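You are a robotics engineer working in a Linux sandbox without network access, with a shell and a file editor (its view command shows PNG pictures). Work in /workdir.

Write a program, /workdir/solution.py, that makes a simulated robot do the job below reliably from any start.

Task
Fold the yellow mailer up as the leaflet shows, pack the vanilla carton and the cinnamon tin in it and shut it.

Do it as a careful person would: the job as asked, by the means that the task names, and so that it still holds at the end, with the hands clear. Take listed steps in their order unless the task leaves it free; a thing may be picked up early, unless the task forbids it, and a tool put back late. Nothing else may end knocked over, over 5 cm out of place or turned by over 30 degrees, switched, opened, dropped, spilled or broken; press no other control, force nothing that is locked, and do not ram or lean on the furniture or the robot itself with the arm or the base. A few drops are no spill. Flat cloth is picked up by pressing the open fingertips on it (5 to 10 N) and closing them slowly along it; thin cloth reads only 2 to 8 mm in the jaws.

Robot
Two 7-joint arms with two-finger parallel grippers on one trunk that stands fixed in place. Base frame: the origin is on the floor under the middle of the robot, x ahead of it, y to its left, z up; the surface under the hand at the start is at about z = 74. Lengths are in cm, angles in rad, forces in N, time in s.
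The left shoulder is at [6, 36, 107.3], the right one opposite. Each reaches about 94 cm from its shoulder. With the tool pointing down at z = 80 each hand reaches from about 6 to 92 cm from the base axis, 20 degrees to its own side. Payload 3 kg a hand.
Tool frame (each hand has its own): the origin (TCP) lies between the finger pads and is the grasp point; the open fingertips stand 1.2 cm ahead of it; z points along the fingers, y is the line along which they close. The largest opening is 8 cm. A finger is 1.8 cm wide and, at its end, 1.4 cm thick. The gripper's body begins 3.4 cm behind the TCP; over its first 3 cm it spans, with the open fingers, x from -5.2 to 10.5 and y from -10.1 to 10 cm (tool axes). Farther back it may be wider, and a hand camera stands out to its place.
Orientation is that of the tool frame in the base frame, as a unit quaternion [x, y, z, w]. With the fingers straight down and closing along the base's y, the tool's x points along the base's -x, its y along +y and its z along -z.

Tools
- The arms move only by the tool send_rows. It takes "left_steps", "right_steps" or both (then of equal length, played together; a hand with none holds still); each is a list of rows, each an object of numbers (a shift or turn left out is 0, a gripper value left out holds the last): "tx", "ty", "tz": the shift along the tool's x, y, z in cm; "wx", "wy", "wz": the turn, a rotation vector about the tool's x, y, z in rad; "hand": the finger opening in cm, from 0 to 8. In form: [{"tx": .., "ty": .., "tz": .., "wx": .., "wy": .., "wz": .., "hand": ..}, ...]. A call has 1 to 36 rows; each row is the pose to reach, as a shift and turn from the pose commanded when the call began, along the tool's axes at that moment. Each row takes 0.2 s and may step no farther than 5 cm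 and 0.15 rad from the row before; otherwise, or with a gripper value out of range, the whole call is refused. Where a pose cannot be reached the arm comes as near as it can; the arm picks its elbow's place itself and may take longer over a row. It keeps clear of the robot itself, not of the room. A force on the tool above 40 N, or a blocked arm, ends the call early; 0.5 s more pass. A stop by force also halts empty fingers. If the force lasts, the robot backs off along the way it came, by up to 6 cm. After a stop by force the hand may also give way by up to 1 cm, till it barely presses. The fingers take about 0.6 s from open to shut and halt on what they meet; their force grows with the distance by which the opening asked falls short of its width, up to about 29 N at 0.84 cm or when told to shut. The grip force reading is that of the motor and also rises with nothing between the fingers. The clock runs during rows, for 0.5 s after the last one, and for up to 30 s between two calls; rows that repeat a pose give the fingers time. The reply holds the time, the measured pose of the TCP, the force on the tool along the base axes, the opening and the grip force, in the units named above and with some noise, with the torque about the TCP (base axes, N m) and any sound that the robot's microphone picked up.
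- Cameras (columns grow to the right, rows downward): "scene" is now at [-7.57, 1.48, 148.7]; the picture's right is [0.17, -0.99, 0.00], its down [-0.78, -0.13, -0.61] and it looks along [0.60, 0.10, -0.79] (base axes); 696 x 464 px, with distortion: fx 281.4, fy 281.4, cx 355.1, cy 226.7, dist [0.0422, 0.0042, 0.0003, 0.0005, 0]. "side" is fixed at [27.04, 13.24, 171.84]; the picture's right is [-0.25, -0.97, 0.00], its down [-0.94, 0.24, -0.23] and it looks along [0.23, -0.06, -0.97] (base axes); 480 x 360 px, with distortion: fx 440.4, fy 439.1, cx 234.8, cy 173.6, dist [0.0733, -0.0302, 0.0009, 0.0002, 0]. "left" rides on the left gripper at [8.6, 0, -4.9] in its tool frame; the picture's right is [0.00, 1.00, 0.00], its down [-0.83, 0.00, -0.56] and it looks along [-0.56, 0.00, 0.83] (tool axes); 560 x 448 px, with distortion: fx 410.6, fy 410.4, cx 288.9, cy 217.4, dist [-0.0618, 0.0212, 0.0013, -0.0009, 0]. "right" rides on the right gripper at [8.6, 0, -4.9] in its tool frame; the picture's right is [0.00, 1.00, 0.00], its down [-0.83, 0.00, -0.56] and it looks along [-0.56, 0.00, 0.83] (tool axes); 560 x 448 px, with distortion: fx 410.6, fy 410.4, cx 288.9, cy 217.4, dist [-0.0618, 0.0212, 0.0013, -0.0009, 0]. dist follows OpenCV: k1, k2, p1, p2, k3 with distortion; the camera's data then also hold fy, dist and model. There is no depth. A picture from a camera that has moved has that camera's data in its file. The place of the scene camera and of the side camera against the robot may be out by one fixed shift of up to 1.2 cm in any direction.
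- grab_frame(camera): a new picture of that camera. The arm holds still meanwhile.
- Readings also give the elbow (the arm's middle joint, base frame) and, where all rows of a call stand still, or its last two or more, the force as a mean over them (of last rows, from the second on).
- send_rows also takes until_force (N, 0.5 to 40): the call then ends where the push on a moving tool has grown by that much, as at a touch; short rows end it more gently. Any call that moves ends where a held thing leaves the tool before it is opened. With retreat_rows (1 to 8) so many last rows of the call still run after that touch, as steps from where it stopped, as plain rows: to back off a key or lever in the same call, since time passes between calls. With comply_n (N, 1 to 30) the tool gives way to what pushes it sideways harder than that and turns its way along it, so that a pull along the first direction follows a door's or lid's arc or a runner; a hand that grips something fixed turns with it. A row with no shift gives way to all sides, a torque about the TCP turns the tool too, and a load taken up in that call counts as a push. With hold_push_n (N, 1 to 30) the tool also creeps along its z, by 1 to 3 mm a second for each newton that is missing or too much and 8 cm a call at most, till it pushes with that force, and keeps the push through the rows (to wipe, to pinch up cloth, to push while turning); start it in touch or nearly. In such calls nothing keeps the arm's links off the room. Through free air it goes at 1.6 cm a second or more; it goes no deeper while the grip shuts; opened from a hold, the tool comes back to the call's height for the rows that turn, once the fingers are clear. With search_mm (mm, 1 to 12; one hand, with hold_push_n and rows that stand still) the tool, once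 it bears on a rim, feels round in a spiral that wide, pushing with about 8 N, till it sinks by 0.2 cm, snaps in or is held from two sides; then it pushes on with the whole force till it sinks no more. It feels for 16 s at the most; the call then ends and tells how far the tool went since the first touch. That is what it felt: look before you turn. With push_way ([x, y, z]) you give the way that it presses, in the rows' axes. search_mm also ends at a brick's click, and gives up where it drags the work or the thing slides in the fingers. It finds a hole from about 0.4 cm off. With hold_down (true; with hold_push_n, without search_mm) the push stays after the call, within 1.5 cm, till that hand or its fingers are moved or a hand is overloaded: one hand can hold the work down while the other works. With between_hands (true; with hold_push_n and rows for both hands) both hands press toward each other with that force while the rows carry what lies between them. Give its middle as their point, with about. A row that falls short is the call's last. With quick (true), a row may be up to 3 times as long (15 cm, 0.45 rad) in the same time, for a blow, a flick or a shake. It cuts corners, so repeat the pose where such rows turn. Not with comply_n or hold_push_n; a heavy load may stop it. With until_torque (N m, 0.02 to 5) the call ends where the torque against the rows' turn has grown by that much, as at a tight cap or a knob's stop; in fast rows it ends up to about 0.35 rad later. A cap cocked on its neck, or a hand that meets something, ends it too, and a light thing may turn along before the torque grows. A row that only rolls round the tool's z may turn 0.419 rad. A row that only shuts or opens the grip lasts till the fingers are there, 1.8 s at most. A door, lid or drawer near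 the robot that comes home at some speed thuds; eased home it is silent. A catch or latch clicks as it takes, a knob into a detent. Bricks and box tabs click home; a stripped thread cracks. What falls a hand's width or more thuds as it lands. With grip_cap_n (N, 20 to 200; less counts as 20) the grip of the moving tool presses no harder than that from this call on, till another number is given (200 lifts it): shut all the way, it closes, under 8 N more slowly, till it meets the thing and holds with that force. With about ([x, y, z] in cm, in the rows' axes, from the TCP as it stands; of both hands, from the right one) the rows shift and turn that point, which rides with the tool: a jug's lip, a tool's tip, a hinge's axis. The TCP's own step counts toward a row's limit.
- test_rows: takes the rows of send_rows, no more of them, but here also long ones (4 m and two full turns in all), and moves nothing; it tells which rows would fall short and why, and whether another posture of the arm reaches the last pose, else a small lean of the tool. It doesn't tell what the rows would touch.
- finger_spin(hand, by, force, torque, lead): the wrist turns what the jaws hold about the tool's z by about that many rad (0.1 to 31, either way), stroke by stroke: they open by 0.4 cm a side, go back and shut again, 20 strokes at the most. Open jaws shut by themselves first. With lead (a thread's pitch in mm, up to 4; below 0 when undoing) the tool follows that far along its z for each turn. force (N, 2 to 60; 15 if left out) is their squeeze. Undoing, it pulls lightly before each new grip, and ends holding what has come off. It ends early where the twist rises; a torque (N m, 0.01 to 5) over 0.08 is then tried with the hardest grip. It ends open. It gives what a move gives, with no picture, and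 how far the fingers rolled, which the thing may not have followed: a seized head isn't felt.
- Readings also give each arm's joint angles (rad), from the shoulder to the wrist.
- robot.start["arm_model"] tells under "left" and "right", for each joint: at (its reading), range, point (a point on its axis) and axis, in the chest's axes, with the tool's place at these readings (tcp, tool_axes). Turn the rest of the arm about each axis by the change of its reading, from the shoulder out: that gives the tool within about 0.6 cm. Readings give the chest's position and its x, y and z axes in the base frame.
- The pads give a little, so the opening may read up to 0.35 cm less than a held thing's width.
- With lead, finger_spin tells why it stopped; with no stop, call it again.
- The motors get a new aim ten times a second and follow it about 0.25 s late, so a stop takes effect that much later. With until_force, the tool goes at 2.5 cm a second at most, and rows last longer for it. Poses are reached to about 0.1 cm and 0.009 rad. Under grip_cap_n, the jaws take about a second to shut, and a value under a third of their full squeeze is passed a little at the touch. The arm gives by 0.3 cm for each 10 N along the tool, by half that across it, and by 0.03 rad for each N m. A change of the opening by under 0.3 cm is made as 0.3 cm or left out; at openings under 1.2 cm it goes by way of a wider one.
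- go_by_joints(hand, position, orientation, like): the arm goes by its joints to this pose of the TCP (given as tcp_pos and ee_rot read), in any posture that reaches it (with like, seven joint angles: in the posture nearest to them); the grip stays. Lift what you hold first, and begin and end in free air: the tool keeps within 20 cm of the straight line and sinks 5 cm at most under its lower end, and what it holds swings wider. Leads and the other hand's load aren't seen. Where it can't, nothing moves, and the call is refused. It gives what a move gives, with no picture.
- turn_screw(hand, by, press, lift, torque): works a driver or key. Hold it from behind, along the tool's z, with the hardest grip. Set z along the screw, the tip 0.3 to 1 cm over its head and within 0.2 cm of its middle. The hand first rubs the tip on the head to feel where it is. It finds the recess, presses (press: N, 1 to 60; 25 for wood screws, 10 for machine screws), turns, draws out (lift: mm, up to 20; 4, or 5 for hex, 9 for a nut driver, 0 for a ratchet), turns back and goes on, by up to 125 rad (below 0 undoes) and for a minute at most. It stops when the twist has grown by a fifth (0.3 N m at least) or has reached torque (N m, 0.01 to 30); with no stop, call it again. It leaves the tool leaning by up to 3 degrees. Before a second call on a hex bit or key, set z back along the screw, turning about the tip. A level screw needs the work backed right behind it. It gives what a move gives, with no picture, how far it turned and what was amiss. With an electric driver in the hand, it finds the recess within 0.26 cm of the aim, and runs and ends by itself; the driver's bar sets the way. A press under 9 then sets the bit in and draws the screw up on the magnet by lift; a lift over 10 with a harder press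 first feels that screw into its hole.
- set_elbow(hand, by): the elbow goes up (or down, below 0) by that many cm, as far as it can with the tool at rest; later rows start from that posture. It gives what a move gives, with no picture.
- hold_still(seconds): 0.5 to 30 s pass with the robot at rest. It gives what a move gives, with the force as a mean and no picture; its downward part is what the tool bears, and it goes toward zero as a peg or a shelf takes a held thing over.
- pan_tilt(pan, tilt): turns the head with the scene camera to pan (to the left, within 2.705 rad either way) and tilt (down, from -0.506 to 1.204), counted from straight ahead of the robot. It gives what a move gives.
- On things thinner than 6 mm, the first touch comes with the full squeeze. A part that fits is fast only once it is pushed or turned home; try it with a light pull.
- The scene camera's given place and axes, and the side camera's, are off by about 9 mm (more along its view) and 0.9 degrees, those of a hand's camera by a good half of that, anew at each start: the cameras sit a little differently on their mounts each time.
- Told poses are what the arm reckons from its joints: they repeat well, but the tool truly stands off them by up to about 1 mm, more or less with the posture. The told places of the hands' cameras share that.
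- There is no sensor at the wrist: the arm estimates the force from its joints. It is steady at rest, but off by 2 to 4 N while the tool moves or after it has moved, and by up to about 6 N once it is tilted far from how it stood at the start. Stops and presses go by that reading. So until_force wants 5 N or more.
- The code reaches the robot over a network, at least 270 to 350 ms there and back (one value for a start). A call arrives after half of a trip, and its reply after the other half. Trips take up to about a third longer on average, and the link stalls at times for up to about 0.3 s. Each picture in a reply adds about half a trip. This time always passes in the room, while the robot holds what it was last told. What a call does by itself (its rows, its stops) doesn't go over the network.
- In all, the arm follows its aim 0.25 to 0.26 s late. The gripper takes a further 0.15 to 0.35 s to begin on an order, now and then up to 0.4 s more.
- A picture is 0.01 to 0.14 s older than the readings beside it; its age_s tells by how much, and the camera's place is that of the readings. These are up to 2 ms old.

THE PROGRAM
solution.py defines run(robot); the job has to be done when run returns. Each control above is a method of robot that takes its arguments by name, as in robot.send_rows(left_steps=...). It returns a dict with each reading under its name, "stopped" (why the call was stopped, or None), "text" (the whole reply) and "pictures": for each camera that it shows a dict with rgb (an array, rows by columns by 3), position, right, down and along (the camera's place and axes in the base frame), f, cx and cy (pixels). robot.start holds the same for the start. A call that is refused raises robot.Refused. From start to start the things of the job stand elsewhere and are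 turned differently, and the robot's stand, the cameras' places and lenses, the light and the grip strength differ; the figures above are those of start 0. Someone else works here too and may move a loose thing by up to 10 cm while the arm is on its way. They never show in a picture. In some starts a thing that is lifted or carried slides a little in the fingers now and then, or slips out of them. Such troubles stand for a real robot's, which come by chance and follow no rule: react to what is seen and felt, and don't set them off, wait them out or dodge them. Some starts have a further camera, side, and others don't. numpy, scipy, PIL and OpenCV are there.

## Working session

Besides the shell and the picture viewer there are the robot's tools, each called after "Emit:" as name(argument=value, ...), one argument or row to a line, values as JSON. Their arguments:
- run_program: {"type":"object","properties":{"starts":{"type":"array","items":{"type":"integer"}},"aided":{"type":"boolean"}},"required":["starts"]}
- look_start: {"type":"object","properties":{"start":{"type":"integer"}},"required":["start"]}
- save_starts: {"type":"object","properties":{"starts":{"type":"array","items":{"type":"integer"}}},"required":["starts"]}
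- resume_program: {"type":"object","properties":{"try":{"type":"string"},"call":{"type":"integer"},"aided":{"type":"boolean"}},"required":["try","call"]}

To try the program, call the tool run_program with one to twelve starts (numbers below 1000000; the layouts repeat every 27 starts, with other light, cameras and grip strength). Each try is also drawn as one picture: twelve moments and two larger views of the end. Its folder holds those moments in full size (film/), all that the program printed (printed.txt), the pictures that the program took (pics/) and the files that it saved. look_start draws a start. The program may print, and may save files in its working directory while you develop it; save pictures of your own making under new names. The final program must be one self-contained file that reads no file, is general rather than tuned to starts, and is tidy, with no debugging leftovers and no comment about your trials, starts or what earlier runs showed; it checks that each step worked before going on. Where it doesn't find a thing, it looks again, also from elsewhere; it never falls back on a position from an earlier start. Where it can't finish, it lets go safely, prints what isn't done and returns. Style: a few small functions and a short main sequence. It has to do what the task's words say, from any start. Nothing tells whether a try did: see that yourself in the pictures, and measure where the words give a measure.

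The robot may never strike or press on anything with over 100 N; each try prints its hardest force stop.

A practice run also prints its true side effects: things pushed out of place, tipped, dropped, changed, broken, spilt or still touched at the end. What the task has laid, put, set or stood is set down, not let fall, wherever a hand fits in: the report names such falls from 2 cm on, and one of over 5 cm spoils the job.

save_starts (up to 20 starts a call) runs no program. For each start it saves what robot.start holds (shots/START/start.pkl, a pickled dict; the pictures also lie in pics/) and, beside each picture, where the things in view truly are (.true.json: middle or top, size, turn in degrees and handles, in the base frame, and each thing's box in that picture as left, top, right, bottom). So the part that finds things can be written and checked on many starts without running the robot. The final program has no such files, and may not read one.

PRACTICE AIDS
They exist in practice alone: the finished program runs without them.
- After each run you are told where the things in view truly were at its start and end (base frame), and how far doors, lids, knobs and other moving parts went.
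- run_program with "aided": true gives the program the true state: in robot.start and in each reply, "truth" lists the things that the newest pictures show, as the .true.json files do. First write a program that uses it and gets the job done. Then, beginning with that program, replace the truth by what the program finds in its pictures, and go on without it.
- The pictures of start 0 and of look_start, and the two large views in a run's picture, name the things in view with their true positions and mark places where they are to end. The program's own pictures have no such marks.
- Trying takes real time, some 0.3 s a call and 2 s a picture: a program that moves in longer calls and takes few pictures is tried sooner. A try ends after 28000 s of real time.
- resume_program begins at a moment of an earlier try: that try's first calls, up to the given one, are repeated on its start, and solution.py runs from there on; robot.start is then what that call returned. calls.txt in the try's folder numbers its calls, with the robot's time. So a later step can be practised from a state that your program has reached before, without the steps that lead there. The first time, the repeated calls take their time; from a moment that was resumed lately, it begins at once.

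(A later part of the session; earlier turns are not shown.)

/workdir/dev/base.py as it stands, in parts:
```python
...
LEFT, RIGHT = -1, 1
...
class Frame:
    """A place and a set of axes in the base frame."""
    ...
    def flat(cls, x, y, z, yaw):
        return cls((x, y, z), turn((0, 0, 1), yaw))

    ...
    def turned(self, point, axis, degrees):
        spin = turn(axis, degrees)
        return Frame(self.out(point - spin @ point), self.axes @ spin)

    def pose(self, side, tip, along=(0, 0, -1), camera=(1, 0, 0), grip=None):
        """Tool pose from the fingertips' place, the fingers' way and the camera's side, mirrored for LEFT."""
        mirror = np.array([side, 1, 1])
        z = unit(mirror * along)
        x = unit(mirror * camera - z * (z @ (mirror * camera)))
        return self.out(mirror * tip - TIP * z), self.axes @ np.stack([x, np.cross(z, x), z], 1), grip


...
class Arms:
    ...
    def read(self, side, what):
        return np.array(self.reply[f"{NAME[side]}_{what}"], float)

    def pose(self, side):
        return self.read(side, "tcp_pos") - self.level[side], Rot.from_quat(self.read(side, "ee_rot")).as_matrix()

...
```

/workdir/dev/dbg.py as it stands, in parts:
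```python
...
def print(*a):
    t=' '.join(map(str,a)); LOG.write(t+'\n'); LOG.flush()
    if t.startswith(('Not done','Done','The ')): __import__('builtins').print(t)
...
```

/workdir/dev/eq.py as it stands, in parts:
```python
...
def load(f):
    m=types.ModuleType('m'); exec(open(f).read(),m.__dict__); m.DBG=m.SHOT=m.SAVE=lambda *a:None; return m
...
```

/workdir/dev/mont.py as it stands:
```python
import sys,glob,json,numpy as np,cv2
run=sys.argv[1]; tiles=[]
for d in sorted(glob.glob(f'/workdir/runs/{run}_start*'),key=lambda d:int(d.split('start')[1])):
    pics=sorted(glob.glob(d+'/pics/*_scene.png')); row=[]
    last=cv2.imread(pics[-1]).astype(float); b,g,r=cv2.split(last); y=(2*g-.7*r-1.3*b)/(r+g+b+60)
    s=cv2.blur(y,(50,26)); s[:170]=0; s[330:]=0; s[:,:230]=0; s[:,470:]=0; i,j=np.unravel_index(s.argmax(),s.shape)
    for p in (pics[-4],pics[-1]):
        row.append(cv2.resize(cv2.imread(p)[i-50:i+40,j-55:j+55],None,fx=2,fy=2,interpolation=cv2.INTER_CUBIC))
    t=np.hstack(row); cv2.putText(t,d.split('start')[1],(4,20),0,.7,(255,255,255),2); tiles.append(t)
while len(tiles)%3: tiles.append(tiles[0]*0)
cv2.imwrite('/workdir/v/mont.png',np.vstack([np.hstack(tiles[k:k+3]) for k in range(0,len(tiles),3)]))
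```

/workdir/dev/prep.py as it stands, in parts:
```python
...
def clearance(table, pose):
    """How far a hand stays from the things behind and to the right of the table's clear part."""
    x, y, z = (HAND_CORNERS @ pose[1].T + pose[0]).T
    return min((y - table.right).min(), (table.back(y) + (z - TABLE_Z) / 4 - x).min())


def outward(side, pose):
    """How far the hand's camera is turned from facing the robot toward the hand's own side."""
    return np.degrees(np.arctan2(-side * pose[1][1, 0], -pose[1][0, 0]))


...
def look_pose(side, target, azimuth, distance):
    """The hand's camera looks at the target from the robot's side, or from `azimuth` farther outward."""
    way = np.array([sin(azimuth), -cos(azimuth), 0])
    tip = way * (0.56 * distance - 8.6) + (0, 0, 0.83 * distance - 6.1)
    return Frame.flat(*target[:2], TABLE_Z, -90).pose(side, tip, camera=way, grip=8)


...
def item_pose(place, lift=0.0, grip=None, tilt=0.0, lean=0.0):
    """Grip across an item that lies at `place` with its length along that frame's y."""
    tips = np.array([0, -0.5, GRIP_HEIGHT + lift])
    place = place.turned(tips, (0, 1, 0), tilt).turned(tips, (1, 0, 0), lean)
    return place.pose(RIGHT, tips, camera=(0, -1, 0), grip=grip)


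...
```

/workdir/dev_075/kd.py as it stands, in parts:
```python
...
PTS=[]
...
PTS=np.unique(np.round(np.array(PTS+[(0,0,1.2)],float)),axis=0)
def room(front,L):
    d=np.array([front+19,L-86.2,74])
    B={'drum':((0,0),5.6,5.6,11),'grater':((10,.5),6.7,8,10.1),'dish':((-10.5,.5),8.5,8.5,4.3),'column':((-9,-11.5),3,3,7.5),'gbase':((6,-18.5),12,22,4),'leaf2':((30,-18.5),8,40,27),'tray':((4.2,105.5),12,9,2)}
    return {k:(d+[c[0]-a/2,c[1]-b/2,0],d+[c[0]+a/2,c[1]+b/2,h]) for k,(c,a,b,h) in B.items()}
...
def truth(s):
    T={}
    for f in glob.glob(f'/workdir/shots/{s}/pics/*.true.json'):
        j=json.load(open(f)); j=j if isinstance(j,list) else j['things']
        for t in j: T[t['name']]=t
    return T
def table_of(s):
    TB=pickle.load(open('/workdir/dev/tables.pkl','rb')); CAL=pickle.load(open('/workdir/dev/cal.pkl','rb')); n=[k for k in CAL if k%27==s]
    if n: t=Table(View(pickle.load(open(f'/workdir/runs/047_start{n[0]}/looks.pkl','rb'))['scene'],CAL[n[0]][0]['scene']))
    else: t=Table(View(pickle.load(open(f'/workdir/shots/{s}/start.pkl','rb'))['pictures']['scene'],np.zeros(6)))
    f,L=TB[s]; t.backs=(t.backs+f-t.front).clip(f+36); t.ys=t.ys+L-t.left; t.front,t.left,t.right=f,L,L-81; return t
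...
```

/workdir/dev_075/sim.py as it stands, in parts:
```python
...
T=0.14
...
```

```bash
cd /workdir; sed -n 860,1280p solution.py; cat dev/k7.py
```

```text
            return blank
    raise GiveUp("the flat mailer was lost from sight")


def still_there(eyes, blank):
    """Whether what the hands leave visible of the blank still lies in this place."""
    frame, share = refine(eyes.look(), blank, BLANK_RIM)
    return share > 0.15 and frame.near(blank, 0.6, 2)


def item_guesses(view, table, item):
    """Likely places of the item on the clear part of the table, within reach of the hand that takes it."""
    across = (-14, table.left - 2) if item.side == LEFT else (table.right + 1, 14)
    low, high = np.array([(table.front + 1, table.front + 48), across]).T
    return [place for place in search_item(view, item, low, high) if place[0] < table.back(place[1])]


def room(box, places, half_width=9.0):
    """How far the nearest of these places lies outside the folded box."""
    outside = np.abs(box.into(places)[..., :2]) - (half_width, 5.6)
    return np.linalg.norm(outside.clip(0), axis=-1).min()


def close_views(arms, eyes, table, item, box):
    """Looks closely at likely patches, picked from the head's view and then from the hand's."""
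    last = eyes.seen.get(item)
    for across in (None, 20, 0):
        if across is None:
            view = eyes.look()
        else:
            view = look_from(arms, eyes, item.side, (table.front + 20, -across * item.side), 0, 50)
        guesses = [guess for guess in item_guesses(view, table, item) if not box or room(box, guess) > 1]
        for guess in sorted(guesses, key=lambda p: last is None or np.linalg.norm(p - last) > 3)[:4]:
            distance = 40 if box and room(box, guess) < 16 else 25
            for azimuth in (0, 60):
                yield look_from(arms, eyes, item.side, guess, azimuth, distance), guess
        arms.rest(item.side)


def find_item(arms, eyes, table, item, box=None):
    """The first patch that shows the item's shape, colour and print, or else the best one without print."""
    best, found = 0.5, None
    for view, guess in close_views(arms, eyes, table, item, box):
        score, printed, place = match_item(view, item, guess)
        if score > (0.42 if printed else best) and (not box or room(box, place.origin) > 1):
            best, found = score, place
            if printed:
                break
    require(found, f"the {item.name} was not found")
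    eyes.seen[item] = found.origin
    return found


def item_pose(place, lift=0.0, grip=None, tilt=0.0, lean=0.0):
    """Grip across an item that lies at `place` with its length along that frame's y."""
    tips = np.array([0, -0.5, GRIP_HEIGHT + lift])
    place = place.turned(tips, (0, 1, 0), tilt).turned(tips, (1, 0, 0), lean)
    return place.pose(RIGHT, tips, camera=(0, -1, 0), grip=grip)


def choose_grip(table, item, place):
    """The best grip that keeps the hand off the things around: its frame, its lean, and whether it suits packing."""
    grips = []
    for spin, twist, lean in product((0, 180, 90, 270)[:4 if item is TIN else 2], (0, -20, 20), (0, -28)):
        frame = place.turned(np.zeros(3), (0, 0, 1), spin + twist)
        pose = item_pose(frame, lean=lean)
        if -65 < outward(item.side, pose) < 150 and not (spin % 180 and twist):
            cost = abs(twist) + abs(lean) + spin % 180 + abs(outward(item.side, pose) - 35) / 50
            grips.append((cost - 100 * min(clearance(table, pose), 0), frame, lean, not (lean or spin % 180)))
    return min(grips, key=lambda grip: grip[0])[1:]


def holds(arms, item):
    return ITEM_HEIGHT - 0.4 < arms.read(item.side, "gripper_width") < item.size[1] + 0.8


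def pick(arms, item, frame, lean=0.0):
    """Grips the item lightly; tells whether it is in the jaws."""
    arms.move({item.side: [item_pose(frame, 13, 8, lean=lean), item_pose(frame, 1.6, lean=lean)]})
    if arms.move({item.side: [item_pose(frame, lean=lean)]}, step=0.4, until_force=8):
        return False
    arms.grip(item.side, 0, grip_cap_n=20)
    return holds(arms, item)


def release(arms, item):
    arms.grip(item.side, 8, grip_cap_n=200)
    arms.shift(item.side, (0, 0, 12))
    arms.rest(item.side)


def gap(blanks, places):
    """The distance from each place to the nearest of the blank's positions."""
    outline = cv2.convexHull(np.float32(OUTLINE)) if len(blanks) > 1 else np.float32(OUTLINE)
    return np.min([[-cv2.pointPolygonTest(outline, tuple(point[:2]), True) for point in blank.into(places)]
                   for blank in blanks], 0)


def stowing_place(table, item):
    """Where the item is out of the way while the mailer is folded."""
    y = np.clip(lane(table) - 25 * item.side, table.right + 11.5, table.left - 5)
    return np.array([min(table.front + 33, table.back(y) - 5.5), y, TABLE_Z])


def choose_spot(eyes, table, item, path, yaws, lean):
    """The free place nearest to the item's stowing place where the hand has room."""
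    home = stowing_place(table, item)
    places = home + [(x, y, 0) for x in range(-28, 8, 2) for y in range(-22, 23, 2)]
    x, y, _ = places.T
    places = places[(x > table.front + 4) & (x < np.minimum(table.back(y) - 5, 80 + lean / 3)) & (y < table.left - 3)]
    costs = np.linalg.norm(places - home, axis=1) + 30 * (6.5 - gap(path, places)).clip(0)
    for other in eyes.seen.keys() - {item}:
        costs += 30 * (13 - np.linalg.norm(places - eyes.seen[other], axis=1)).clip(0)
    spots = [(cost + yaw_cost, Frame.flat(*place, yaw))
             for cost, place in zip(costs, places) for yaw_cost, yaw in enumerate(yaws)]
    return min(spots, key=lambda spot: spot[0] - 50 * min(clearance(table, item_pose(spot[1], lean=lean)), 0))[1]


def stow(arms, eyes, table, item, path, box=None):
    """Lays an item toward the back of the table, beside the lane and off the blank's path."""
    for _ in range(4):
        frame, lean, _ = choose_grip(table, item, find_item(arms, eyes, table, item, box))
        spot = choose_spot(eyes, table, item, path, (-90, frame.yaw) if lean else (-90,), lean)
        done = pick(arms, item, frame, lean)
        if done:
            inward = min(frame.origin[0], spot.origin[0]), max(frame.origin[1], spot.origin[1]), TABLE_Z
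            way = [frame, Frame(inward, frame.axes), Frame(inward, spot.axes), spot]
            arms.move({item.side: [item_pose(place, 2.5, lean=lean) for place in way]})
            arms.move({item.side: [item_pose(spot, 0.05, lean=lean)]}, step=0.4, until_force=8)
            done = holds(arms, item)
        release(arms, item)
        if done:
            eyes.seen[item] = spot.origin
            return
    raise GiveUp(f"the {item.name} could not be moved out of the way")


def where_is(arms, eyes, table, item):
    """The item's place as last seen, if the head's view still shows it there; else it is sought anew."""
    last = eyes.seen.get(item)
    if last is None or not any(np.linalg.norm(p - last) < 2.5 for p in item_guesses(eyes.look(), table, item)):
        find_item(arms, eyes, table, item)
        arms.rest(item.side)
    return eyes.seen[item]


def depth(table, width):
    """How far back the table is clear within this distance of the lane."""
    return table.back(lane(table) + np.arange(-width, width)).min()


def blank_path(table, blank, goal):
    """Frames that take the blank to where it has room to turn, turn it, and take it to its goal."""
    start, end = (np.r_[frame.out(HUB)[:2], wrap(frame.yaw + 90)] for frame in (blank, goal))
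    middle = np.clip(depth(table, 15) - 26, table.front + 12, max(table.front + 12, 47)), lane(table)
    stops = [start, end] if abs(start[2]) < 25 else [start, np.r_[middle, start[2]], np.r_[middle, 0], end]
    path = [blank]
    for a, b in zip(stops, stops[1:]):
        for t in sweep(0, 1, 1 / max(1, np.linalg.norm((b - a) / (1.5, 1.5, 4)))):
            x, y, yaw = a + t * (b - a)
            path.append(Frame.flat(x, y, TABLE_Z, yaw - 90).shifted(-HUB))
    return path


def corner_pose(blank, flap, corner, camera, play=0.15, z=0.15):
    """Closed fingertips in a hollow corner of the blank's outline."""
    x, y = CORNERS[corner]
    half = (0.9, FINGER) if camera[0] else (FINGER, 0.9)
    return blank.pose(flap, (x + half[0] + play, y + np.sign(y) * (half[1] + play), z), camera=camera, grip=0)


def choose_corners(table, path):
    """The two opposite corners, one for each hand, with which the hands can follow the path farthest."""
    def follow(side, corner):
        poses = list(takewhile(lambda pose: -30 < outward(side, pose) < 165 and clearance(table, pose) > 0,
                               (corner_pose(blank, *corner) for blank in path)))
        return len(poses) - sum(abs(outward(side, pose) - 60) for pose in poses) / (200 * len(path)), corner, poses
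    cameras, choices = ((1, 0, 0), (-1, 0, 0), (0, 1, 0), (0, -1, 0)), []
    for far, flap, side, slant in product(("rear", "wing"), NAME, NAME, (1.1, 2.0)):
        best = {hand: max((follow(hand, (*corner, camera)) for camera in cameras), key=lambda way: way[0])
                for hand, corner in ((side, (flap, far)), (-side, (-flap, "front")))}
        apart = [left[0] - right[0] for left, right in zip(best[LEFT][2], best[RIGHT][2])]
        count = len(list(takewhile(lambda d: abs(d[0]) < slant * d[1], apart)))
        easy = not any(cramped(hand, pose) for hand, way in best.items() for pose in way[2][:count])
        corners = {hand: way[1] for hand, way in best.items()}
        choices.append((count > 3 or count == len(path), easy, -slant, count, corners))
    *_, count, corners = max(choices, key=lambda choice: choice[:-1])
    return corners, path[:count]


def slide_blank(arms, eyes, table, path):
    """Cages the blank between two fingertips and guides it along as much of the path as they can."""
    corners, path = choose_corners(table, path)
    require(len(path) > 1, "the flat mailer lies where the hands cannot turn it")

    def way(*stations):
        return {side: [corner_pose(blank, *corner, *how) for blank, *how in stations]
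                for side, corner in corners.items()}
    for side, (above,) in way((path[0], 1.2, 13)).items():
        arms.move({side: [(rest_pose(side)[0], *above[1:]), above]}, step=4.5)
    arms.move(way((path[0], 1.2, 0.8)))
    if still_there(eyes, path[0]):
        arms.move(way((path[0], 1.2)), step=0.2)
        arms.move(way((path[0],)), step=0.5)
        arms.move(way(*[(blank,) for blank in path]))
        arms.move(way((path[-1], 0.8), (path[-1], 1.2, 1.5)), step=0.5)
    arms.move({side: [(p + (0, 0, 11), r, None), (rest_pose(side)[0], r, None)]
               for side, (p, r) in arms.aim.items()}, step=4.5)
    arms.rest(LEFT, RIGHT)


def bring_to_edge(arms, eyes, table):
    """Clears the items away and lays the blank so that its front wall overhangs the table's edge."""
    goal = Frame.flat(max(table.front + HALF_DEPTH, 36), lane(table), TABLE_Z, -90)
    for _ in range(14):
        places = {item: where_is(arms, eyes, table, item) for item in (TIN, CARTON)}
        blank = find_blank(arms, eyes, table)
        there = blank.near(goal, 0.8, 2.5)
        path = [blank] if there else blank_path(table, blank, goal)
        in_way = [item for item, place in places.items() if gap(path, [place])[0] < np.hypot(*item.size) / 2 + 0.5
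                  or there and np.linalg.norm(place - stowing_place(table, item)) > 3]
        if in_way:
            stow(arms, eyes, table, in_way[0], path)
        elif there:
            return blank
        else:
            slide_blank(arms, eyes, table, path)
    raise GiveUp("the flat mailer could not be brought to the table's edge")


# ---------------------------------------------------------------- Packing

FORWARD = 0.9  # items are gripped this far in front of their middle, so that the hand passes the lid's wing


def find_box(arms, eyes, near):
    for view in views_of(arms, eyes, near.origin):
        box, share = match_box(view, near)
        if share > 0.55:
            return box
    raise GiveUp("the folded mailer was lost from sight")


def carry(arms, side, hold, place):
    arms.move({side: [wall_pose(place, side, **hold)]}, step=1.5)


def move_box(arms, side, box, place):
    hold = dict(x=5.5, lean=20, r=3)
    take_hold(arms, box, side, hold)
    carry(arms, side, hold, place)
    let_go(arms, place, side)


def fetch_back(arms, eyes, table, box, item):
    """Draws the box aside from an item that lies close to it, lays the item away, and puts the box back."""
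    aside = box.shifted((-14 * item.side, 0, 0))
    move_box(arms, -item.side, box, aside)
    stow(arms, eyes, table, item, [box], aside)
    move_box(arms, -item.side, find_box(arms, eyes, aside), box)
    return find_box(arms, eyes, box)


def take_up(arms, eyes, table, box, item):
    """Grips the item as packing needs it, after laying it anew if it lies awkwardly; returns the grip's frame."""
    for _ in range(6):
        frame, _, plain = choose_grip(table, item, find_item(arms, eyes, table, item, box))
        frame = frame.shifted((0, -FORWARD, 0))
        p, r, _ = item_pose(frame)
        if room(box, np.vstack([HAND_CORNERS, HAND_CORNERS / 2]) @ r.T + p, 12.8) < 1.2:
            arms.rest(item.side)
            box = fetch_back(arms, eyes, table, box, item)
        elif not plain:
            stow(arms, eyes, table, item, [box], box)
        elif pick(arms, item, frame):
            return frame
        else:
            release(arms, item)
    raise GiveUp(f"the {item.name} could not be picked up")


def put_in(arms, box, item, frame):
    """Carries the held item low round the lid's wing and over the side wall; tells whether it was set down inside."""
    side = item.side

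    def at(x, lift, tilt=0):
        return item_pose(box.shifted((x * side, 0.3 - FORWARD, CARD)), lift, tilt=-tilt * side)
    x, y, _ = box.into(frame.origin)
    wide = box.shifted((side * max(side * x, 24.5), y, 0))
    arms.move({side: [item_pose(frame, 2), item_pose(Frame(wide.origin, frame.axes), 2), item_pose(wide, 2),
                      at(24.5, 1.7), at(13.5, 7.5), at(3.1, 7.5, 6), at(3.1, 2.8, 6)]})
    if holds(arms, item):
        arms.move({side: [at(3.1, 0.45, 6)]}, step=0.4, until_force=10)
    set_down = holds(arms, item) and arms.pose(side)[0][2] < at(3.1, 1.3)[0][2]
    arms.grip(side, arms.read(side, "gripper_width") + 1, grip_cap_n=200)
    arms.move({side: [at(3.1, 8, 6), at(24, 14)]})
    arms.rest(side)
    return set_down


def pack(arms, eyes, table, box, item):
    """Goes on until the item lies in the box; returns where the box stands."""
    for _ in range(4):
        frame = take_up(arms, eyes, table, box, item)
        box = find_box(arms, eyes, box)
        set_down = put_in(arms, box, item, frame)
        box = find_box(arms, eyes, box)
        if set_down:
            return box
        if seen_inside(eyes.look(), box, item):
            print(f"The {item.name} slipped out of the jaws and fell into the box.")
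            return box
        box = fetch_back(arms, eyes, table, box, item)
    raise GiveUp(f"the {item.name} could not be packed")


# ---------------------------------------------------------------- The job

def work_place(table, space):
    """A place for the box at which the table is clear for this far to its right."""
    y = max(-2, table.right + space)
    return Frame.flat(min(max(table.front + 11, 50), depth(table, 20) - 24.5), y, TABLE_Z, min(y - 88, -85))


def fold_long_walls(arms, eyes, table, place):
    """Raises the front and back walls; the left hand ends holding the mailer by its front wall at `place`."""
    for _ in range(3):
        blank = bring_to_edge(arms, eyes, table)
        if take_front_wall(arms, eyes, blank):
            return roll_back_wall(arms, blank, place)
    raise GiveUp("the front wall could not be lifted")


def fold_right_side(arms, place, middle):
    """Folds the right ears in and locks the right wall over them; the left back ear is needed to hold the back wall."""
    fold_ears(arms, place, RIGHT, "front", "back")
    carry(arms, LEFT, {}, middle)
    tip_outer_wall(arms, middle, RIGHT, {})
    hold = dict(lean=20)
    hand_over(arms, middle, RIGHT, hold)
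    arms.move({RIGHT: [wall_pose(middle, RIGHT, a, **hold) for a in sweep(90, 60)]})
    fold_ears(arms, middle, LEFT, "back")
    arms.move({RIGHT: [wall_pose(middle, RIGHT, a, **hold) for a in sweep(60, 85)]})
    hold = dict(angle=85, x=7.4, r=1.4, lean=8)
    hand_over(arms, middle, LEFT, hold)
    carry(arms, LEFT, hold, place)
    trap_back_wall(arms, place, RIGHT, hold)
    raise_outer_wall(arms, place, RIGHT)
    roll_inner_wall(arms, place, RIGHT)
    hold = dict(hold, angle=90)
    arms.move({LEFT: [wall_pose(place, LEFT, **hold)]}, step=0.2)
    carry(arms, LEFT, hold, middle)


def fold_left_side(arms, middle, place):
    """Folds the last ear in, locks the left wall, and leaves the open box standing at `place`."""
    hold = dict(lean=20, x=5.5)
    hand_over(arms, middle, RIGHT, hold)
    fold_ears(arms, middle, LEFT, "front")
    tip_outer_wall(arms, middle, LEFT, hold)
    raise_outer_wall(arms, middle, LEFT)
    roll_inner_wall(arms, middle, LEFT)
    carry(arms, RIGHT, hold, place)
    let_go(arms, place, RIGHT)


def fold(arms, eyes, table):
    """Folds the mailer into an open box, and returns where that stands."""
    middle, wide, place = (work_place(table, space) for space in (0, 43, 39))
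    fold_long_walls(arms, eyes, table, wide)
    fold_right_side(arms, wide, middle)
    fold_left_side(arms, middle, place)
    return place


def shut(arms, eyes, box, place):
    """Creases the lid's wings and tuck flap while the other hand holds the box in its place, and shuts the lid."""
    for side, hold in ((RIGHT, dict(x=5, lean=28, r=3.1)), (LEFT, dict(x=4, lean=-12, r=3))):
        take_hold(arms, box, side, hold)
        carry(arms, side, hold, place)
        crease_wing(arms, place, -side)
        if side == RIGHT:
            crease_tuck(arms, place, LEFT)
        let_go(arms, place, side)
        box = find_box(arms, eyes, place)
    shut_lid(arms, box, LEFT)
    arms.rest(LEFT, RIGHT)
    require(any(looks_shut(view, box) for view in views_of(arms, eyes, box.origin)), "the lid is not seen to be shut")


def stand_clear(arms):
    """Sets down whatever is held, opens both hands and lifts them off the work."""
    for side in NAME:
        if arms.read(side, "gripper_force") > 5 and arms.read(side, "gripper_width") > 0.15:
            arms.shift(side, (0, 0, TABLE_Z + GRIP_HEIGHT + TIP - arms.aim[side][0][2]), step=0.4, until_force=8)
        arms.grip(side, 8, grip_cap_n=200)
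        p, r = arms.aim[side]
        if p[2] < TABLE_Z + 21:
            arms.move({side: [(p - 6 * r[:, 2] + (0, 0, up), r, None) for up in (0, 12)]}, step=1, until_force=15)


def run(robot):
    arms, eyes = Arms(robot), Eyes(robot)
    left_to_do = ["fold the mailer", "pack the vanilla carton", "pack the cinnamon tin", "shut the mailer"]
    try:
        arms.rest(LEFT, RIGHT)
        table = survey(arms, eyes)
        box = place = fold(arms, eyes, table)
        left_to_do.pop(0)
        for item in (CARTON, TIN):
            box = pack(arms, eyes, table, box, item)
            left_to_do.pop(0)
        shut(arms, eyes, box, place)
        print("Done: the mailer is folded, packed and shut.")
    except (GiveUp, robot.Refused) as reason:
        print(f"Not done: {', '.join(left_to_do)} ({reason}).")
        with suppress(GiveUp, robot.Refused):
            stand_clear(arms)
exec(open('/workdir/dev/kd.py').read())
rng=np.random.default_rng(0)
def plan(table,b):
    goal = Frame.flat(max(table.front + HALF_DEPTH, 36), lane(table), TABLE_Z, -90); log=[]
    for _ in range(8):
        if b.near(goal,.8,2.5): return log
        p=blank_path(table,b,goal); c,q=choose_corners(table,p)
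        if len(q)<2: return log+['STUCK']
        d=min(np.linalg.norm(corner_pose(f,*k)[0][:2]-(6,-36*s)) for s,k in c.items() for f in q)
        log.append('%d/%d:%.0f'%(len(q),len(p),d)); b=q[-1]
    return log+['LOOP']
st=int(sys.argv[1]); T=truth(st); table=table_of(st); m=T['yellow mailer']; out=[]
for KEEP in (0,):
    out.append(' '.join(plan(table,Frame.flat(*m['centre'][:2],74,m['yaw']))))
bad=0
for _ in range(4):
    l=plan(table,Frame.flat(*(m['centre'][:2]+rng.normal(0,.4,2)),74,m['yaw']+rng.normal(0,1))); bad+=l[-1:] in (['STUCK'],['LOOP'])
print(st,out[0] if len(set(out))==1 else ' | '.join(out),'BAD%d'%bad if bad else '')
```

```bash
cd /workdir; ls runs | tail -8; ls runs/082* ; cat dev/kd.py | head -60; python3 dev/mont.py 079 2>&1 | tail -3
```

```text
079_start5412
079_start5414
079_start5417
080_start5406
081_start5406
082_start5400
082_start5402
082_start5406
runs/082_start5400:
calls.txt
errors.pkl
film
film.png
level.pkl
log.txt
pics
printed.txt
solution.py
table.pkl
tray.pkl

runs/082_start5402:
calls.txt
errors.pkl
film
film.png
level.pkl
log.txt
pics
printed.txt
solution.py
table.pkl

runs/082_start5406:
calls.txt
errors.pkl
film
film.png
level.pkl
log.txt
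pics
printed.txt
solution.py
table.pkl
"""Kinematic dry run with mocked vision: IK margins and clearances to the room."""
import sys,io,os,contextlib,json,glob,pickle; sys.path.insert(0,'/workdir/dev')
import sim,kin,numpy as np
for f in ('base','see','fold','prep','main'):
    if os.path.exists(f'/workdir/dev/{f}.py'): exec(open(f'/workdir/dev/{f}.py').read())
PTS=[]
for n,V in sim.HAND.items():
    V=np.array(V,float); PTS+=[a+(b-a)*t for i,a in enumerate(V) for b in V[:i] for t in (0,.25,.5,.75,1)] if n!='wrist' else [(4.5*np.cos(a),4.5*np.sin(a),z) for a in np.arange(8)*np.pi/4 for z in range(-12,-30,-3)]
PTS=np.unique(np.round(np.array(PTS+[(0,0,1.2)],float)),axis=0)
def room(front,L):
    d=np.array([front+19,L-86.2,74])
    B={'drum':((0,0),5.6,5.6,11),'grater':((10,.5),6.7,8,10.1),'dish':((-10.5,.5),8.5,8.5,4.3),'column':((-9,-11.5),3,3,7.5),'gbase':((6,-18.5),12,22,4),'leaf2':((30,-18.5),8,40,27),'tray':((4.2,105.5),12,9,2)}
    return {k:(d+[c[0]-a/2,c[1]-b/2,0],d+[c[0]+a/2,c[1]+b/2,h]) for k,(c,a,b,h) in B.items()}
class K(sim.Sim):
    def __init__(s,table):
        s.physics=False; s.table=table; s.room=room(table.front,table.left); s.near={}; super().__init__()
    def reach(s,h,p,R,like=None):
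        super().reach(h,p,R,like); P=PTS@R.T+p
        for k,(lo,hi) in s.room.items():
            d=np.maximum(lo-P,P-hi); d=(np.linalg.norm(d.clip(0),axis=1)+d.max(1).clip(None,0)).min()
            if d<1: s.near[k]=min(s.near.get(k,9),round(float(d),1))
        Q=P[(P[:,2]<102)&(s.table.back(P[:,1])<s.table.front+49)]
        if len(Q):
            d=(s.table.back(Q[:,1])+1+(Q[:,2]-74)/4-Q[:,0]).min()
            if d<1: s.near['leaflet']=min(s.near.get('leaflet',9),round(float(d),1))
        o='left' if h=='right' else 'right'; q,Q=s.aim(o)
        if np.linalg.norm(q-p)<30:
            d=np.linalg.norm(P[::3,None]-(PTS[::3]@Q.T+q)[None],axis=2).min()
            if d<2: s.near['hands']=min(s.near.get('hands',9),round(float(d),1))
    def rep(s,lim=0.1):
        o={k:v for k,v in s.margin.items() if 'UN' in k or v[0]<lim}; o.update(s.near); s.margin={}; s.near={}; return o
def truth(s):
    T={}
    for f in glob.glob(f'/workdir/shots/{s}/pics/*.true.json'):
        j=json.load(open(f)); j=j if isinstance(j,list) else j['things']
        for t in j: T[t['name']]=t
    return T
def table_of(s):
    TB=pickle.load(open('/workdir/dev/tables.pkl','rb')); CAL=pickle.load(open('/workdir/dev/cal.pkl','rb')); n=[k for k in CAL if k%27==s]
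    if n: t=Table(View(pickle.load(open(f'/workdir/runs/047_start{n[0]}/looks.pkl','rb'))['scene'],CAL[n[0]][0]['scene']))
    else: t=Table(View(pickle.load(open(f'/workdir/shots/{s}/start.pkl','rb'))['pictures']['scene'],np.zeros(6)))
    f,L=TB[s]; t.backs=(t.backs+f-t.front).clip(f+36); t.ys=t.ys+L-t.left; t.front,t.left,t.right=f,L,L-81; return t
def DBG(*a,**k): pass
SHOT=SAVE=DBG
```

```bash
cd /workdir; cat runs/082_start5400/log.txt | cut -c1-220 | head -90; cat runs/082_start5400/printed.txt | head -30
```

```text
touch -1 0.02
touch 1 -0.01
calibration 0.85
58 surveyed 48.8 6.6 74.2 y-48 t0  L 0,0,2 0.0 R -2,0,2 0.0 
   item cinnamon tin 0.82 0.48 0.046 [ 52.07 -20.99  74.  ] 90.0
   item vanilla carton 0.61 0.09 0.017 [51.94 36.33 74.  ] 174.0
   blank share 0.97
74 blank err 0.03 -0.09 yaw -0.1  L 1,-2,0 7.96 R 0,1,0 7.96 
   item cinnamon tin 0.82 0.48 0.046 [ 52.14 -20.99  74.  ] 90.0
   pick cinnamon tin -70.0 -28 4.16
   blank share 0.96
99 blank err 0.05 -0.09 yaw -0.0  L 0,-2,1 7.96 R 0,1,0 7.96  NUDGE grater housing (57.5, -34.1, 79.0, -90.0) [cinnamo 63.8 -18.2 74.8 y1 t0]
   slide {-1: (-1, 'rear', (1, 0, 0)), 1: (1, 'front', (0, -1, 0))} 22
   still [-0.03 -0.03] 0.1 0.65
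116 caged 48.8 6.6 74.2 y-48 t0  L -1,0,1 0.0 R 0,1,1 0.0 
122 slid err 0.05 0.70 yaw 2.0  L 1,0,-1 0.0 R -1,0,0 0.0 
   blank share 0.98
137 blank err 0.18 -0.16 yaw 0.4  L 0,-2,-1 0.0 R 0,1,0 0.0  [leaflet 84.6 21.3 87.3 y-97 t0]
   slide {-1: (-1, 'rear', (1, 0, 0)), 1: (1, 'front', (1, 0, 0))} 2
   still [-0.03 -0.  ] 0.0 0.78
157 caged 36.7 3.2 74.2 y-88 t0  L 0,0,1 0.0 R -1,1,0 0.0 
158 slid err 0.05 0.60 yaw 1.0  L 0,0,0 0.0 R 1,0,0 0.0 
   blank share 0.95
171 blank err 0.20 -0.11 yaw -0.1  L -1,0,0 0.0 R -1,1,0 0.0  [leaflet 77.4 -53.0 87.3 y-90 t0] [leaflet 84.6 21.3 87.3 y-97 t0]
   item vanilla carton 0.61 0.08 0.015 [51.94 36.26 74.  ] 174.0
   pick vanilla carton 174.0 0 2.88
   blank share 0.98
203 blank err 0.20 -0.12 yaw -0.1  L 1,0,0 7.96 R -1,0,0 0.0  [vanilla 62.0 28.3 74.8 y179 t0] [leaflet 77.4 -53.0 87.3 y-90 t0] [leaflet 84.6 21.3 87.3 y-97 t0]
222 pinned err 0.20 -0.12 yaw -0.1  L 0,-1,0 7.96 R 1,-5,21 7.96 
   still [-0.06 -0.03] 0.1 0.46
225 under 36.6 3.2 74.1 y-89 t0  L -1,-1,2 7.96 R 1,-5,22 7.96 
229 near err 0.10 -0.02 yaw -0.1 fw=57.9 L -4,-1,-4 2.04 R 2,-2,22 7.96 
233 shut err 0.10 -0.02 yaw -0.1  L -3,3,1 0.24 R 1,-2,20 7.96 
243 up err 0.11 0.08 yaw -0.1 fw=88.2 L -2,-2,0 0.24 R -3,1,6 8.0 
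249 100 43.3 3.5 79.6 y-90 t95 bw=94.5 fw=15.5 L -2,-2,3 0.28 R 2,0,6 7.96 
252 most 46.8 3.6 77.8 y-90 t139 bw=137.8 fw=-11.3 L 3,-2,14 0.28 R 1,1,6 8.0 
255 90 42.3 3.5 79.7 y-89 t87 bw=85.9 fw=20.9 L 1,-1,0 0.24 R 0,2,5 8.0 
267 air 49.9 13.5 82.1 y-85 t46 bw=60.1 fw=0.3 L 0,-2,1 0.24 R 1,0,0 8.0 
271 down err 0.06 0.10 yaw 0.0 fw=89.2 L 1,-1,2 0.24 R 0,2,1 8.0 
277 ear0 47.1 13.2 74.3 y-85 t1  L 0,-1,2 0.24 R -2,5,-2 6.0 
280 ear1 47.2 13.3 74.3 y-84 t1 rfe=70 L 1,1,2 0.24 R -4,5,-2 5.96 
283 ear2 47.1 13.2 74.3 y-85 t1 rfe=166 L -1,0,2 0.24 R 0,6,-2 6.0 
286 ear3 47.1 13.2 74.3 y-85 t1 rfe=88 L -1,1,2 0.24 R -2,6,-2 6.0 
290 ear0 47.1 13.3 74.2 y-85 t1  L 0,0,2 0.24 R -2,5,-2 0.0 
293 ear1 46.6 13.0 74.2 y-87 t0 bw=93.3 fw=90.7 rbe=66 L -6,4,-1 0.24 R 4,2,-2 0.0 
295 ear2 47.5 13.4 74.5 y-83 t1 bw=62.7 fw=89.7 rbe=157 L 4,1,1 0.28 R -3,4,-5 0.0 
299 ear3 47.2 13.3 74.2 y-84 t1 bw=65.6 fw=88.8 rbe=83 L 0,0,2 0.28 R -2,6,-2 0.0 
306 ears err 0.06 0.10 yaw 0.0  L 0,0,1 0.24 R -1,0,1 6.0 
320 back err 0.00 0.10 yaw 0.0 fw=89.8 row=23 L 0,-2,2 0.24 R -2,1,2 6.0 
328 both 47.1 -2.1 74.2 y-90 t0  L -2,0,1 0.24 R 0,4,0 0.28 
337 handed err 0.00 0.00 yaw 0.0 fw=88.4 L 0,-1,0 2.96 R -1,2,1 0.28 
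346 ear0 47.0 -2.0 74.2 y-90 t1 fw=59.3 L 2,2,0 0.0 R -2,3,-1 0.28 
349 ear1 46.9 -2.0 74.2 y-90 t0 bw=90.1 lbe=74 L 3,1,-1 0.0 R -4,2,0 0.28 
352 ear2 47.4 -2.2 74.5 y-92 t1 bw=62.3 lbe=158 L -1,0,-2 0.0 R 0,2,-1 0.32 
356 ear3 47.0 -2.0 74.2 y-90 t1 lbe=84 L 4,-1,-1 0.0 R -2,1,-1 0.28 
365 ear err 0.00 0.10 yaw 0.0 fw=83.5 L 0,-1,1 6.04 R -2,2,1 0.28 
374 both 47.1 -2.0 74.2 y-90 t0 fw=84.4 L 0,-2,2 0.28 R -1,3,-1 0.28 
385 handed err 0.00 0.10 yaw 0.0  L -1,0,2 0.28 R 0,1,1 3.0 
393 behind 47.2 13.3 74.2 y-85 t0  L -1,0,1 0.28 R -2,5,-2 8.0 
396 pushed 47.1 13.2 74.2 y-85 t0 bw=89.0 L -2,0,1 0.28 R -1,4,-2 7.96 
399 trapped 47.1 13.2 74.2 y-85 t0 fw=91.3 L -5,0,10 0.28 R -2,6,-2 7.96 
403 left 47.2 13.2 74.2 y-85 t0  L -1,-1,8 0.28 R -2,5,-2 6.0 
411 raised 47.2 13.2 74.2 y-85 t0 rbe=90 row=90 L 2,0,7 0.28 R -1,5,-1 0.0 
414 slant 47.2 13.2 74.2 y-85 t0 bw=88.3 L 2,0,5 0.28 R -3,4,-2 0.0 
418 behind 47.2 13.2 74.2 y-85 t0 rbe=84 row=42 L 0,-1,10 0.28 R -2,4,0 0.0 
422 45 47.2 13.2 74.2 y-85 t0 rbe=90 riw=13 row=90 rwt=31 L 0,-1,10 0.28 R -2,2,-1 6.0 
426 90 47.2 13.3 74.2 y-85 t0 rwt=80 L 1,-1,8 0.28 R -1,2,3 4.4 
428 135 47.2 13.2 74.2 y-85 t0 riw=36 rwt=99 L 0,2,12 0.28 R -1,2,1 4.4 
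431 170 47.3 13.2 74.2 y-85 t0 riw=89 rwt=79 L 1,0,12 0.28 R -1,4,2 2.08 
  ! 433.2  ['stopped in row 3 (right hand): the held thing left the tool; the commanded pose is now the measured one']
438 squeezed 47.3 13.1 74.5 y-85 t2 bw=84.4 fw=90.3 riw=110 rwt=71 L 0,2,15 0.28 R -1,-3,-4 0.96 
  ~ 442.2 heard: click, click
442 pressed 47.3 13.3 74.2 y-85 t0 riw=100 rwt=80 L 1,-1,8 0.28 R -1,-7,14 0.96 
447 seated 47.3 13.3 74.2 y-85 t0 riw=88 rwt=92 L 2,1,7 0.28 R -5,0,17 3.04 
457 out err 0.08 0.29 yaw 0.0 rwt=91 L 1,-1,12 0.28 R 0,1,1 3.04 
470 both 47.0 -2.0 74.2 y-90 t0 bw=87.7 L 1,0,0 0.28 R 0,1,0 0.28 
479 handed err 0.00 0.00 yaw 0.0  L 0,-2,0 3.0 R -1,4,-1 0.28 
485 ear0 47.0 -2.0 74.2 y-90 t0  L 3,-1,0 6.0 R -3,3,1 0.28 
488 ear1 47.2 -2.2 74.2 y-91 t0 fw=89.6 lfe=69 L 2,0,0 5.96 R -1,1,1 0.32 
490 ear2 46.9 -2.0 74.2 y-90 t1 lfe=162 L 4,0,0 6.0 R -2,2,2 0.28 
494 ear3 47.0 -2.0 74.2 y-90 t1 lfe=85 L 3,-2,1 6.0 R 0,3,1 0.28 
512 back err -0.20 0.00 yaw 0.0 low=21 L 0,-2,1 6.0 R -1,3,0 0.28 
522 raised 47.0 -1.9 74.3 y-90 t1 lbe=89 low=90 L 2,2,0 0.0 R -1,2,0 0.28 
526 slant 47.0 -1.9 74.3 y-90 t1  L 2,0,0 0.0 R -1,2,0 0.28 
530 behind 47.0 -1.9 74.3 y-90 t1 lbe=84 low=43 L 2,1,0 0.0 R -1,3,0 0.28 
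534 45 47.1 -2.0 74.4 y-90 t1 lbe=90 liw=13 low=90 lwt=33 L 4,2,0 5.96 R -1,0,-1 0.28 
537 90 47.0 -2.0 74.2 y-90 t0  L 2,-2,2 4.52 R -2,2,-2 0.28 
539 135 47.0 -2.0 74.2 y-90 t0 liw=36 lwt=99 L 0,-2,2 4.24 R 0,4,-1 0.28 
542 170 47.0 -1.9 74.2 y-90 t0 liw=87 L 0,-4,3 2.16 R -2,3,0 0.28 
  ! 544.6  ['stopped in row 3 (left hand): the held thing left the tool; the commanded pose is now the measured one']
Done: the mailer is folded, packed and shut.
```

View /workdir/v/mont.png

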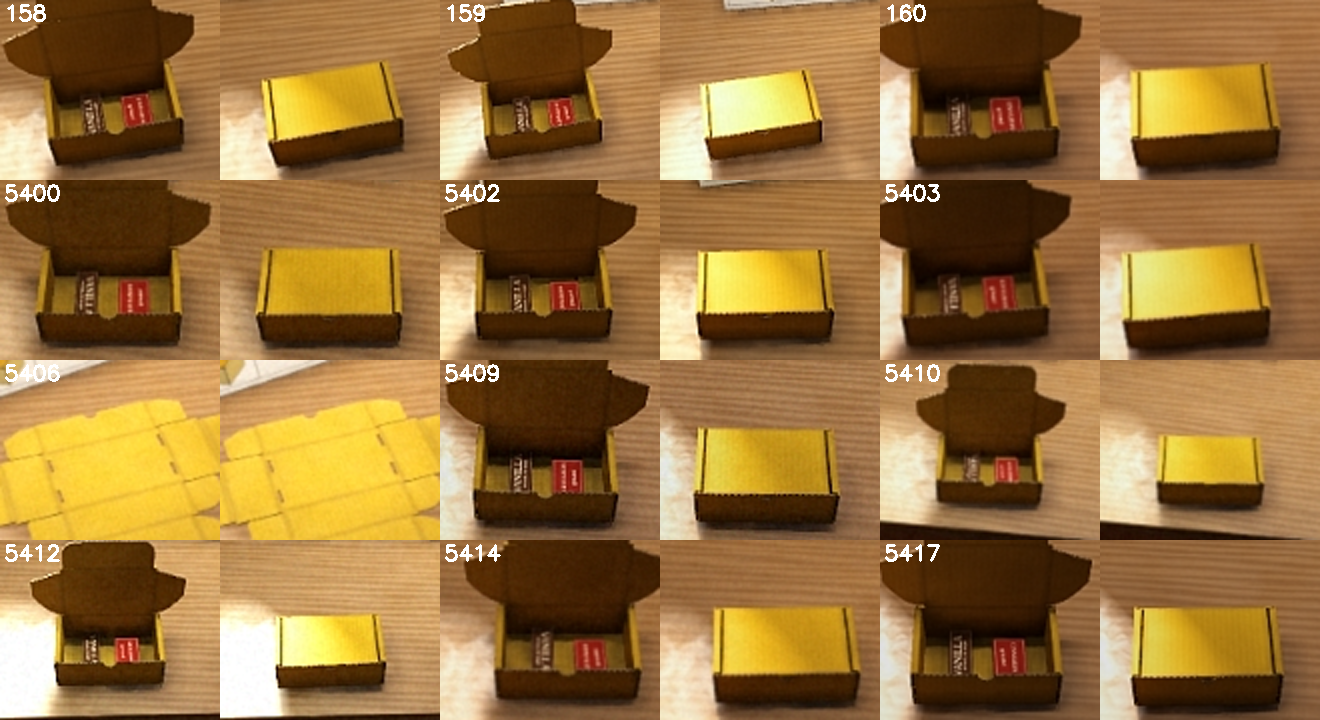

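```bash
cd /workdir; cat > dev/k8.py <<'E'
exec(open('/workdir/dev/kd.py').read())
table=pickle.load(open('/workdir/runs/082_start5400/table.pkl','rb')) if 0 else table_of(0)
print(table.front,table.left,table.right); T=truth(0)
for n,t in T.items(): print(n,t.get('centre'),t.get('size'),t.get('yaw'))
R=room(table.front,table.left)
def d(pose):
    P=PTS@pose[1].T+pose[0]; o={}
    for k,(lo,hi) in R.items():
        e=np.maximum(lo-P,P-hi); e=(np.linalg.norm(e.clip(0),axis=1)+e.max(1).clip(None,0))
        if e.min()<3: o[k]=(round(float(e.min()),1),PTS[e.argmin()].round(1).tolist())
    return round(clearance(table,pose),1),o
print(R['grater'],R['drum'])
place=Frame.flat(52.14,-20.99,74,90)
for spin in (0,180,90,270):
  for tw in (0,-20,20):
    for lean in (0,-28):
        f=place.turned(np.zeros(3),(0,0,1),spin+tw); p=item_pose(f,lean=lean)
        if -65<outward(RIGHT,p)<150: print(round(f.yaw),lean,d(p))
for yaw in (-90,-70):
  for x in (52,55,58,61,63.8):
    print(x,yaw,d(item_pose(Frame.flat(x,-18.2,74,yaw),lean=-28)))
print(d(look_pose(RIGHT,place.origin,0,25)),d(look_pose(RIGHT,place.origin,60,25)))
E
python3 dev/k8.py; grep -n "" runs/082_start5400/calls.txt | sed -n 30,60p | cut -c1-200; python3 -c "
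import sys; sys.path.insert(0,'dev'); import sim; print(sim.HAND)"
```

```text
28.5 51.7 -29.299999999999997
yellow mailer [48.8, 6.6, 74.1] [17.6, 10.8, 0.3] -48.0
vanilla carton [51.8, 36.4, 74.8] [8.5, 3.0, 1.7] 83.0
yellow mailer inside None [13.2, 8.1] -48.0
cinnamon tin [51.8, -21.0, 74.8] [6.2, 4.2, 1.7] 1.0
grater housing [57.5, -34.0, 79.0] [8.0, 6.7, 10.1] -90.0
shredding drum [47.5, -34.5, 79.5] [5.6, 5.6, 11.0] -90.0
yellow mailer right inner wall [61.0, -7.0, 74.1] None None
yellow mailer right front ear [49.9, -6.9, 74.1] None None
yellow mailer right wall top [58.9, -4.6, 74.1] None None
yellow mailer right outer wall [56.7, -2.1, 74.1] None None
yellow mailer right back ear [62.1, 4.1, 74.1] None None
yellow mailer left lid wing [54.5, 25.1, 74.1] None None
yellow mailer front wall [42.6, 1.1, 74.1] None None
yellow dish [37.0, -34.0, 76.1] [8.6, 8.4, 4.3] -90.0
yellow mailer tuck flap [66.9, 23.0, 74.1] None None
yellow mailer lid [61.1, 17.7, 74.1] None None
(array([ 54.15, -38.  ,  74.  ]), array([ 60.85, -30.  ,  84.1 ])) (array([ 44.7, -37.3,  74. ]), array([ 50.3, -31.7,  85. ]))
-90 0 (np.float64(-1.9), {'drum': (0.7, [2.0, -10.0, -9.0]), 'grater': (-0.5, [-3.0, -10.0, -7.0])})
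-90 -28 (np.float64(-1.9), {'drum': (2.1, [2.0, -10.0, -4.0]), 'grater': (-1.0, [-3.0, -10.0, -8.0])})
-110 0 (np.float64(-2.1), {'drum': (0.8, [-2.0, -10.0, -9.0])})
-110 -28 (np.float64(-3.1), {'drum': (0.7, [0.0, -10.0, -4.0]), 'grater': (-0.9, [-3.0, -10.0, -10.0])})
-70 0 (np.float64(-2.4), {'drum': (2.0, [3.0, -10.0, -8.0]), 'grater': (-0.6, [0.0, -10.0, -6.0])})
-70 -28 (np.float64(-1.1), {'grater': (-0.3, [2.0, -10.0, -4.0])})
0 0 (np.float64(-3.1), {'drum': (-0.2, [11.0, 2.0, -7.0]), 'grater': (0.0, [9.0, -2.0, -8.0])})
0 -28 (np.float64(2.0), {'grater': (2.7, [10.0, -2.0, -5.0])})
-20 0 (np.float64(-3.0), {'drum': (-0.4, [11.0, -1.0, -7.0]), 'grater': (2.3, [3.0, -10.0, -8.0])})
-20 -28 (np.float64(1.8), {})
20 0 (np.float64(-3.0), {'grater': (-1.1, [11.0, -1.0, -7.0])})
20 -28 (np.float64(1.8), {'grater': (2.9, [10.0, 1.0, -5.0])})
52 -90 (np.float64(0.9), {'grater': (1.8, [-3.0, -10.0, -8.0])})
55 -90 (np.float64(0.9), {'grater': (1.8, [-3.0, -10.0, -6.0])})
58 -90 (np.float64(0.9), {'grater': (1.8, [0.0, -10.0, -5.0])})
61 -90 (np.float64(0.9), {'grater': (1.8, [2.0, -10.0, -4.0])})
63.8 -90 (np.float64(0.9), {})
52 -70 (np.float64(1.7), {'grater': (2.5, [2.0, -10.0, -4.0])})
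55 -70 (np.float64(1.7), {'grater': (2.5, [2.0, -10.0, -4.0])})
58 -70 (np.float64(1.7), {'grater': (2.6, [2.0, -10.0, -4.0])})
61 -70 (np.float64(1.7), {})
63.8 -70 (np.float64(1.7), {})
(np.float64(-1.9), {}) (np.float64(-6.7), {})
30:30 59.2 s grab_frame
31:31 62.5 s send_rows
32:32 62.8 s grab_frame
33:33 66.2 s send_rows
34:34 67.2 s go_by_joints
35:35 67.5 s grab_frame
36:36 69.8 s send_rows
37:37 70.2 s grab_frame
38:38 72.6 s send_rows
39:39 73.7 s go_by_joints
40:40 74.0 s grab_frame
41:41 75.1 s grab_frame
42:42 75.6 s grab_frame
43:43 78.2 s send_rows
44:44 78.5 s grab_frame
45:45 82.1 s send_rows
46:46 83.7 s send_rows
47:47 87.0 s send_rows
48:48 89.6 s send_rows
49:49 92.0 s send_rows
50:50 93.8 s send_rows
51:51 95.5 s send_rows
52:52 97.5 s send_rows
53:53 98.7 s go_by_joints
54:54 99.0 s grab_frame
55:55 99.7 s grab_frame
56:56 100.6 s grab_frame
57:57 101.8 s grab_frame
58:58 105.3 s send_rows
59:59 109.8 s send_rows
60:60 112.3 s send_rows
{'body': [(-1.5, -9.3, -3.6), (-1.5, -9.3, -3.7), (-1.5, 9.3, -3.6), (-1.5, 9.3, -3.7), (1.5, -9.3, -3.6), (1.5, -9.3, -3.7), (1.5, 9.3, -3.6), (1.5, 9.3, -3.7), (-2.8, -10.2, -6), (-2.8, -10.2, -11), (-2.8, 10.2, -6), (-2.8, 10.2, -11), (2.8, -10.2, -6), (2.8, -10.2, -11), (2.8, 10.2, -6), (2.8, 10.2, -11)], 'bb': [(-5.2, -1.8, -4.8), (-5.2, -1.8, -8.8), (-5.2, 1.8, -4.8), (-5.2, 1.8, -8.8), (-2.8, -1.8, -4.8), (-2.8, -1.8, -8.8), (-2.8, 1.8, -4.8), (-2.8, 1.8, -8.8)], 'cam': [(7.3, -1.8, -6.2), (7.3, 1.8, -6.2), (9.3, -1.8, -4.7), (9.3, 1.8, -4.7), (10.9, -1.8, -7), (10.9, 1.8, -7), (9, -1.8, -8.5), (9, 1.8, -8.5)], 'arm': [(3, -0.6, -8.4), (3, 0.6, -8.4), (3, -0.6, -9.4), (3, 0.6, -9.4), (8.3, -0.6, -7.5), (8.3, 0.6, -7.5), (8, -0.6, -6.6), (8, 0.6, -6.6)], 'wrist': [(np.float64(4.5), np.float64(0.0), -11.5), (np.float64(4.5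), np.float64(0.0), -24), (np.float64(3.897114317029974), np.float64(2.2499999999999996), -11.5), (np.float64(3.897114317029974), np.float64(2.2499999999999996), -24), (np.float64(2.2500000000000004), np.float64(3.8971143170299736), -11.5), (np.float64(2.2500000000000004), np.float64(3.8971143170299736), -24), (np.float64(2.755455298081545e-16), np.float64(4.5), -11.5), (np.float64(2.755455298081545e-16), np.float64(4.5), -24), (np.float64(-2.249999999999999), np.float64(3.897114317029974), -11.5), (np.float64(-2.249999999999999), np.float64(3.897114317029974), -24), (np.float64(-3.897114317029974), np.float64(2.2499999999999996), -11.5), (np.float64(-3.897114317029974), np.float64(2.2499999999999996), -24), (np.float64(-4.5), np.float64(5.51091059616309e-16), -11.5), (np.float64(-4.5), np.float64(5.51091059616309e-16), -24), (np.float64(-3.897114317029975), np.float64(-2.2499999999999987), -11.5), (np.float64(-3.897114317029975), np.float64(-2.2499999999999987), -24), (np.float64(-2.2500000000000018), np.float64(-3.8971143170299727), -11.5), (np.float64(-2.2500000000000018), np.float64(-3.8971143170299727), -24), (np.float64(-8.266365894244633e-16), np.float64(-4.5), -11.5), (np.float64(-8.266365894244633e-16), np.float64(-4.5), -24), (np.float64(2.2500000000000004), np.float64(-3.8971143170299736), -11.5), (np.float64(2.2500000000000004), np.float64(-3.8971143170299736), -24), (np.float64(3.8971143170299727), np.float64(-2.2500000000000018), -11.5), (np.float64(3.8971143170299727), np.float64(-2.2500000000000018), -24)]}
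```

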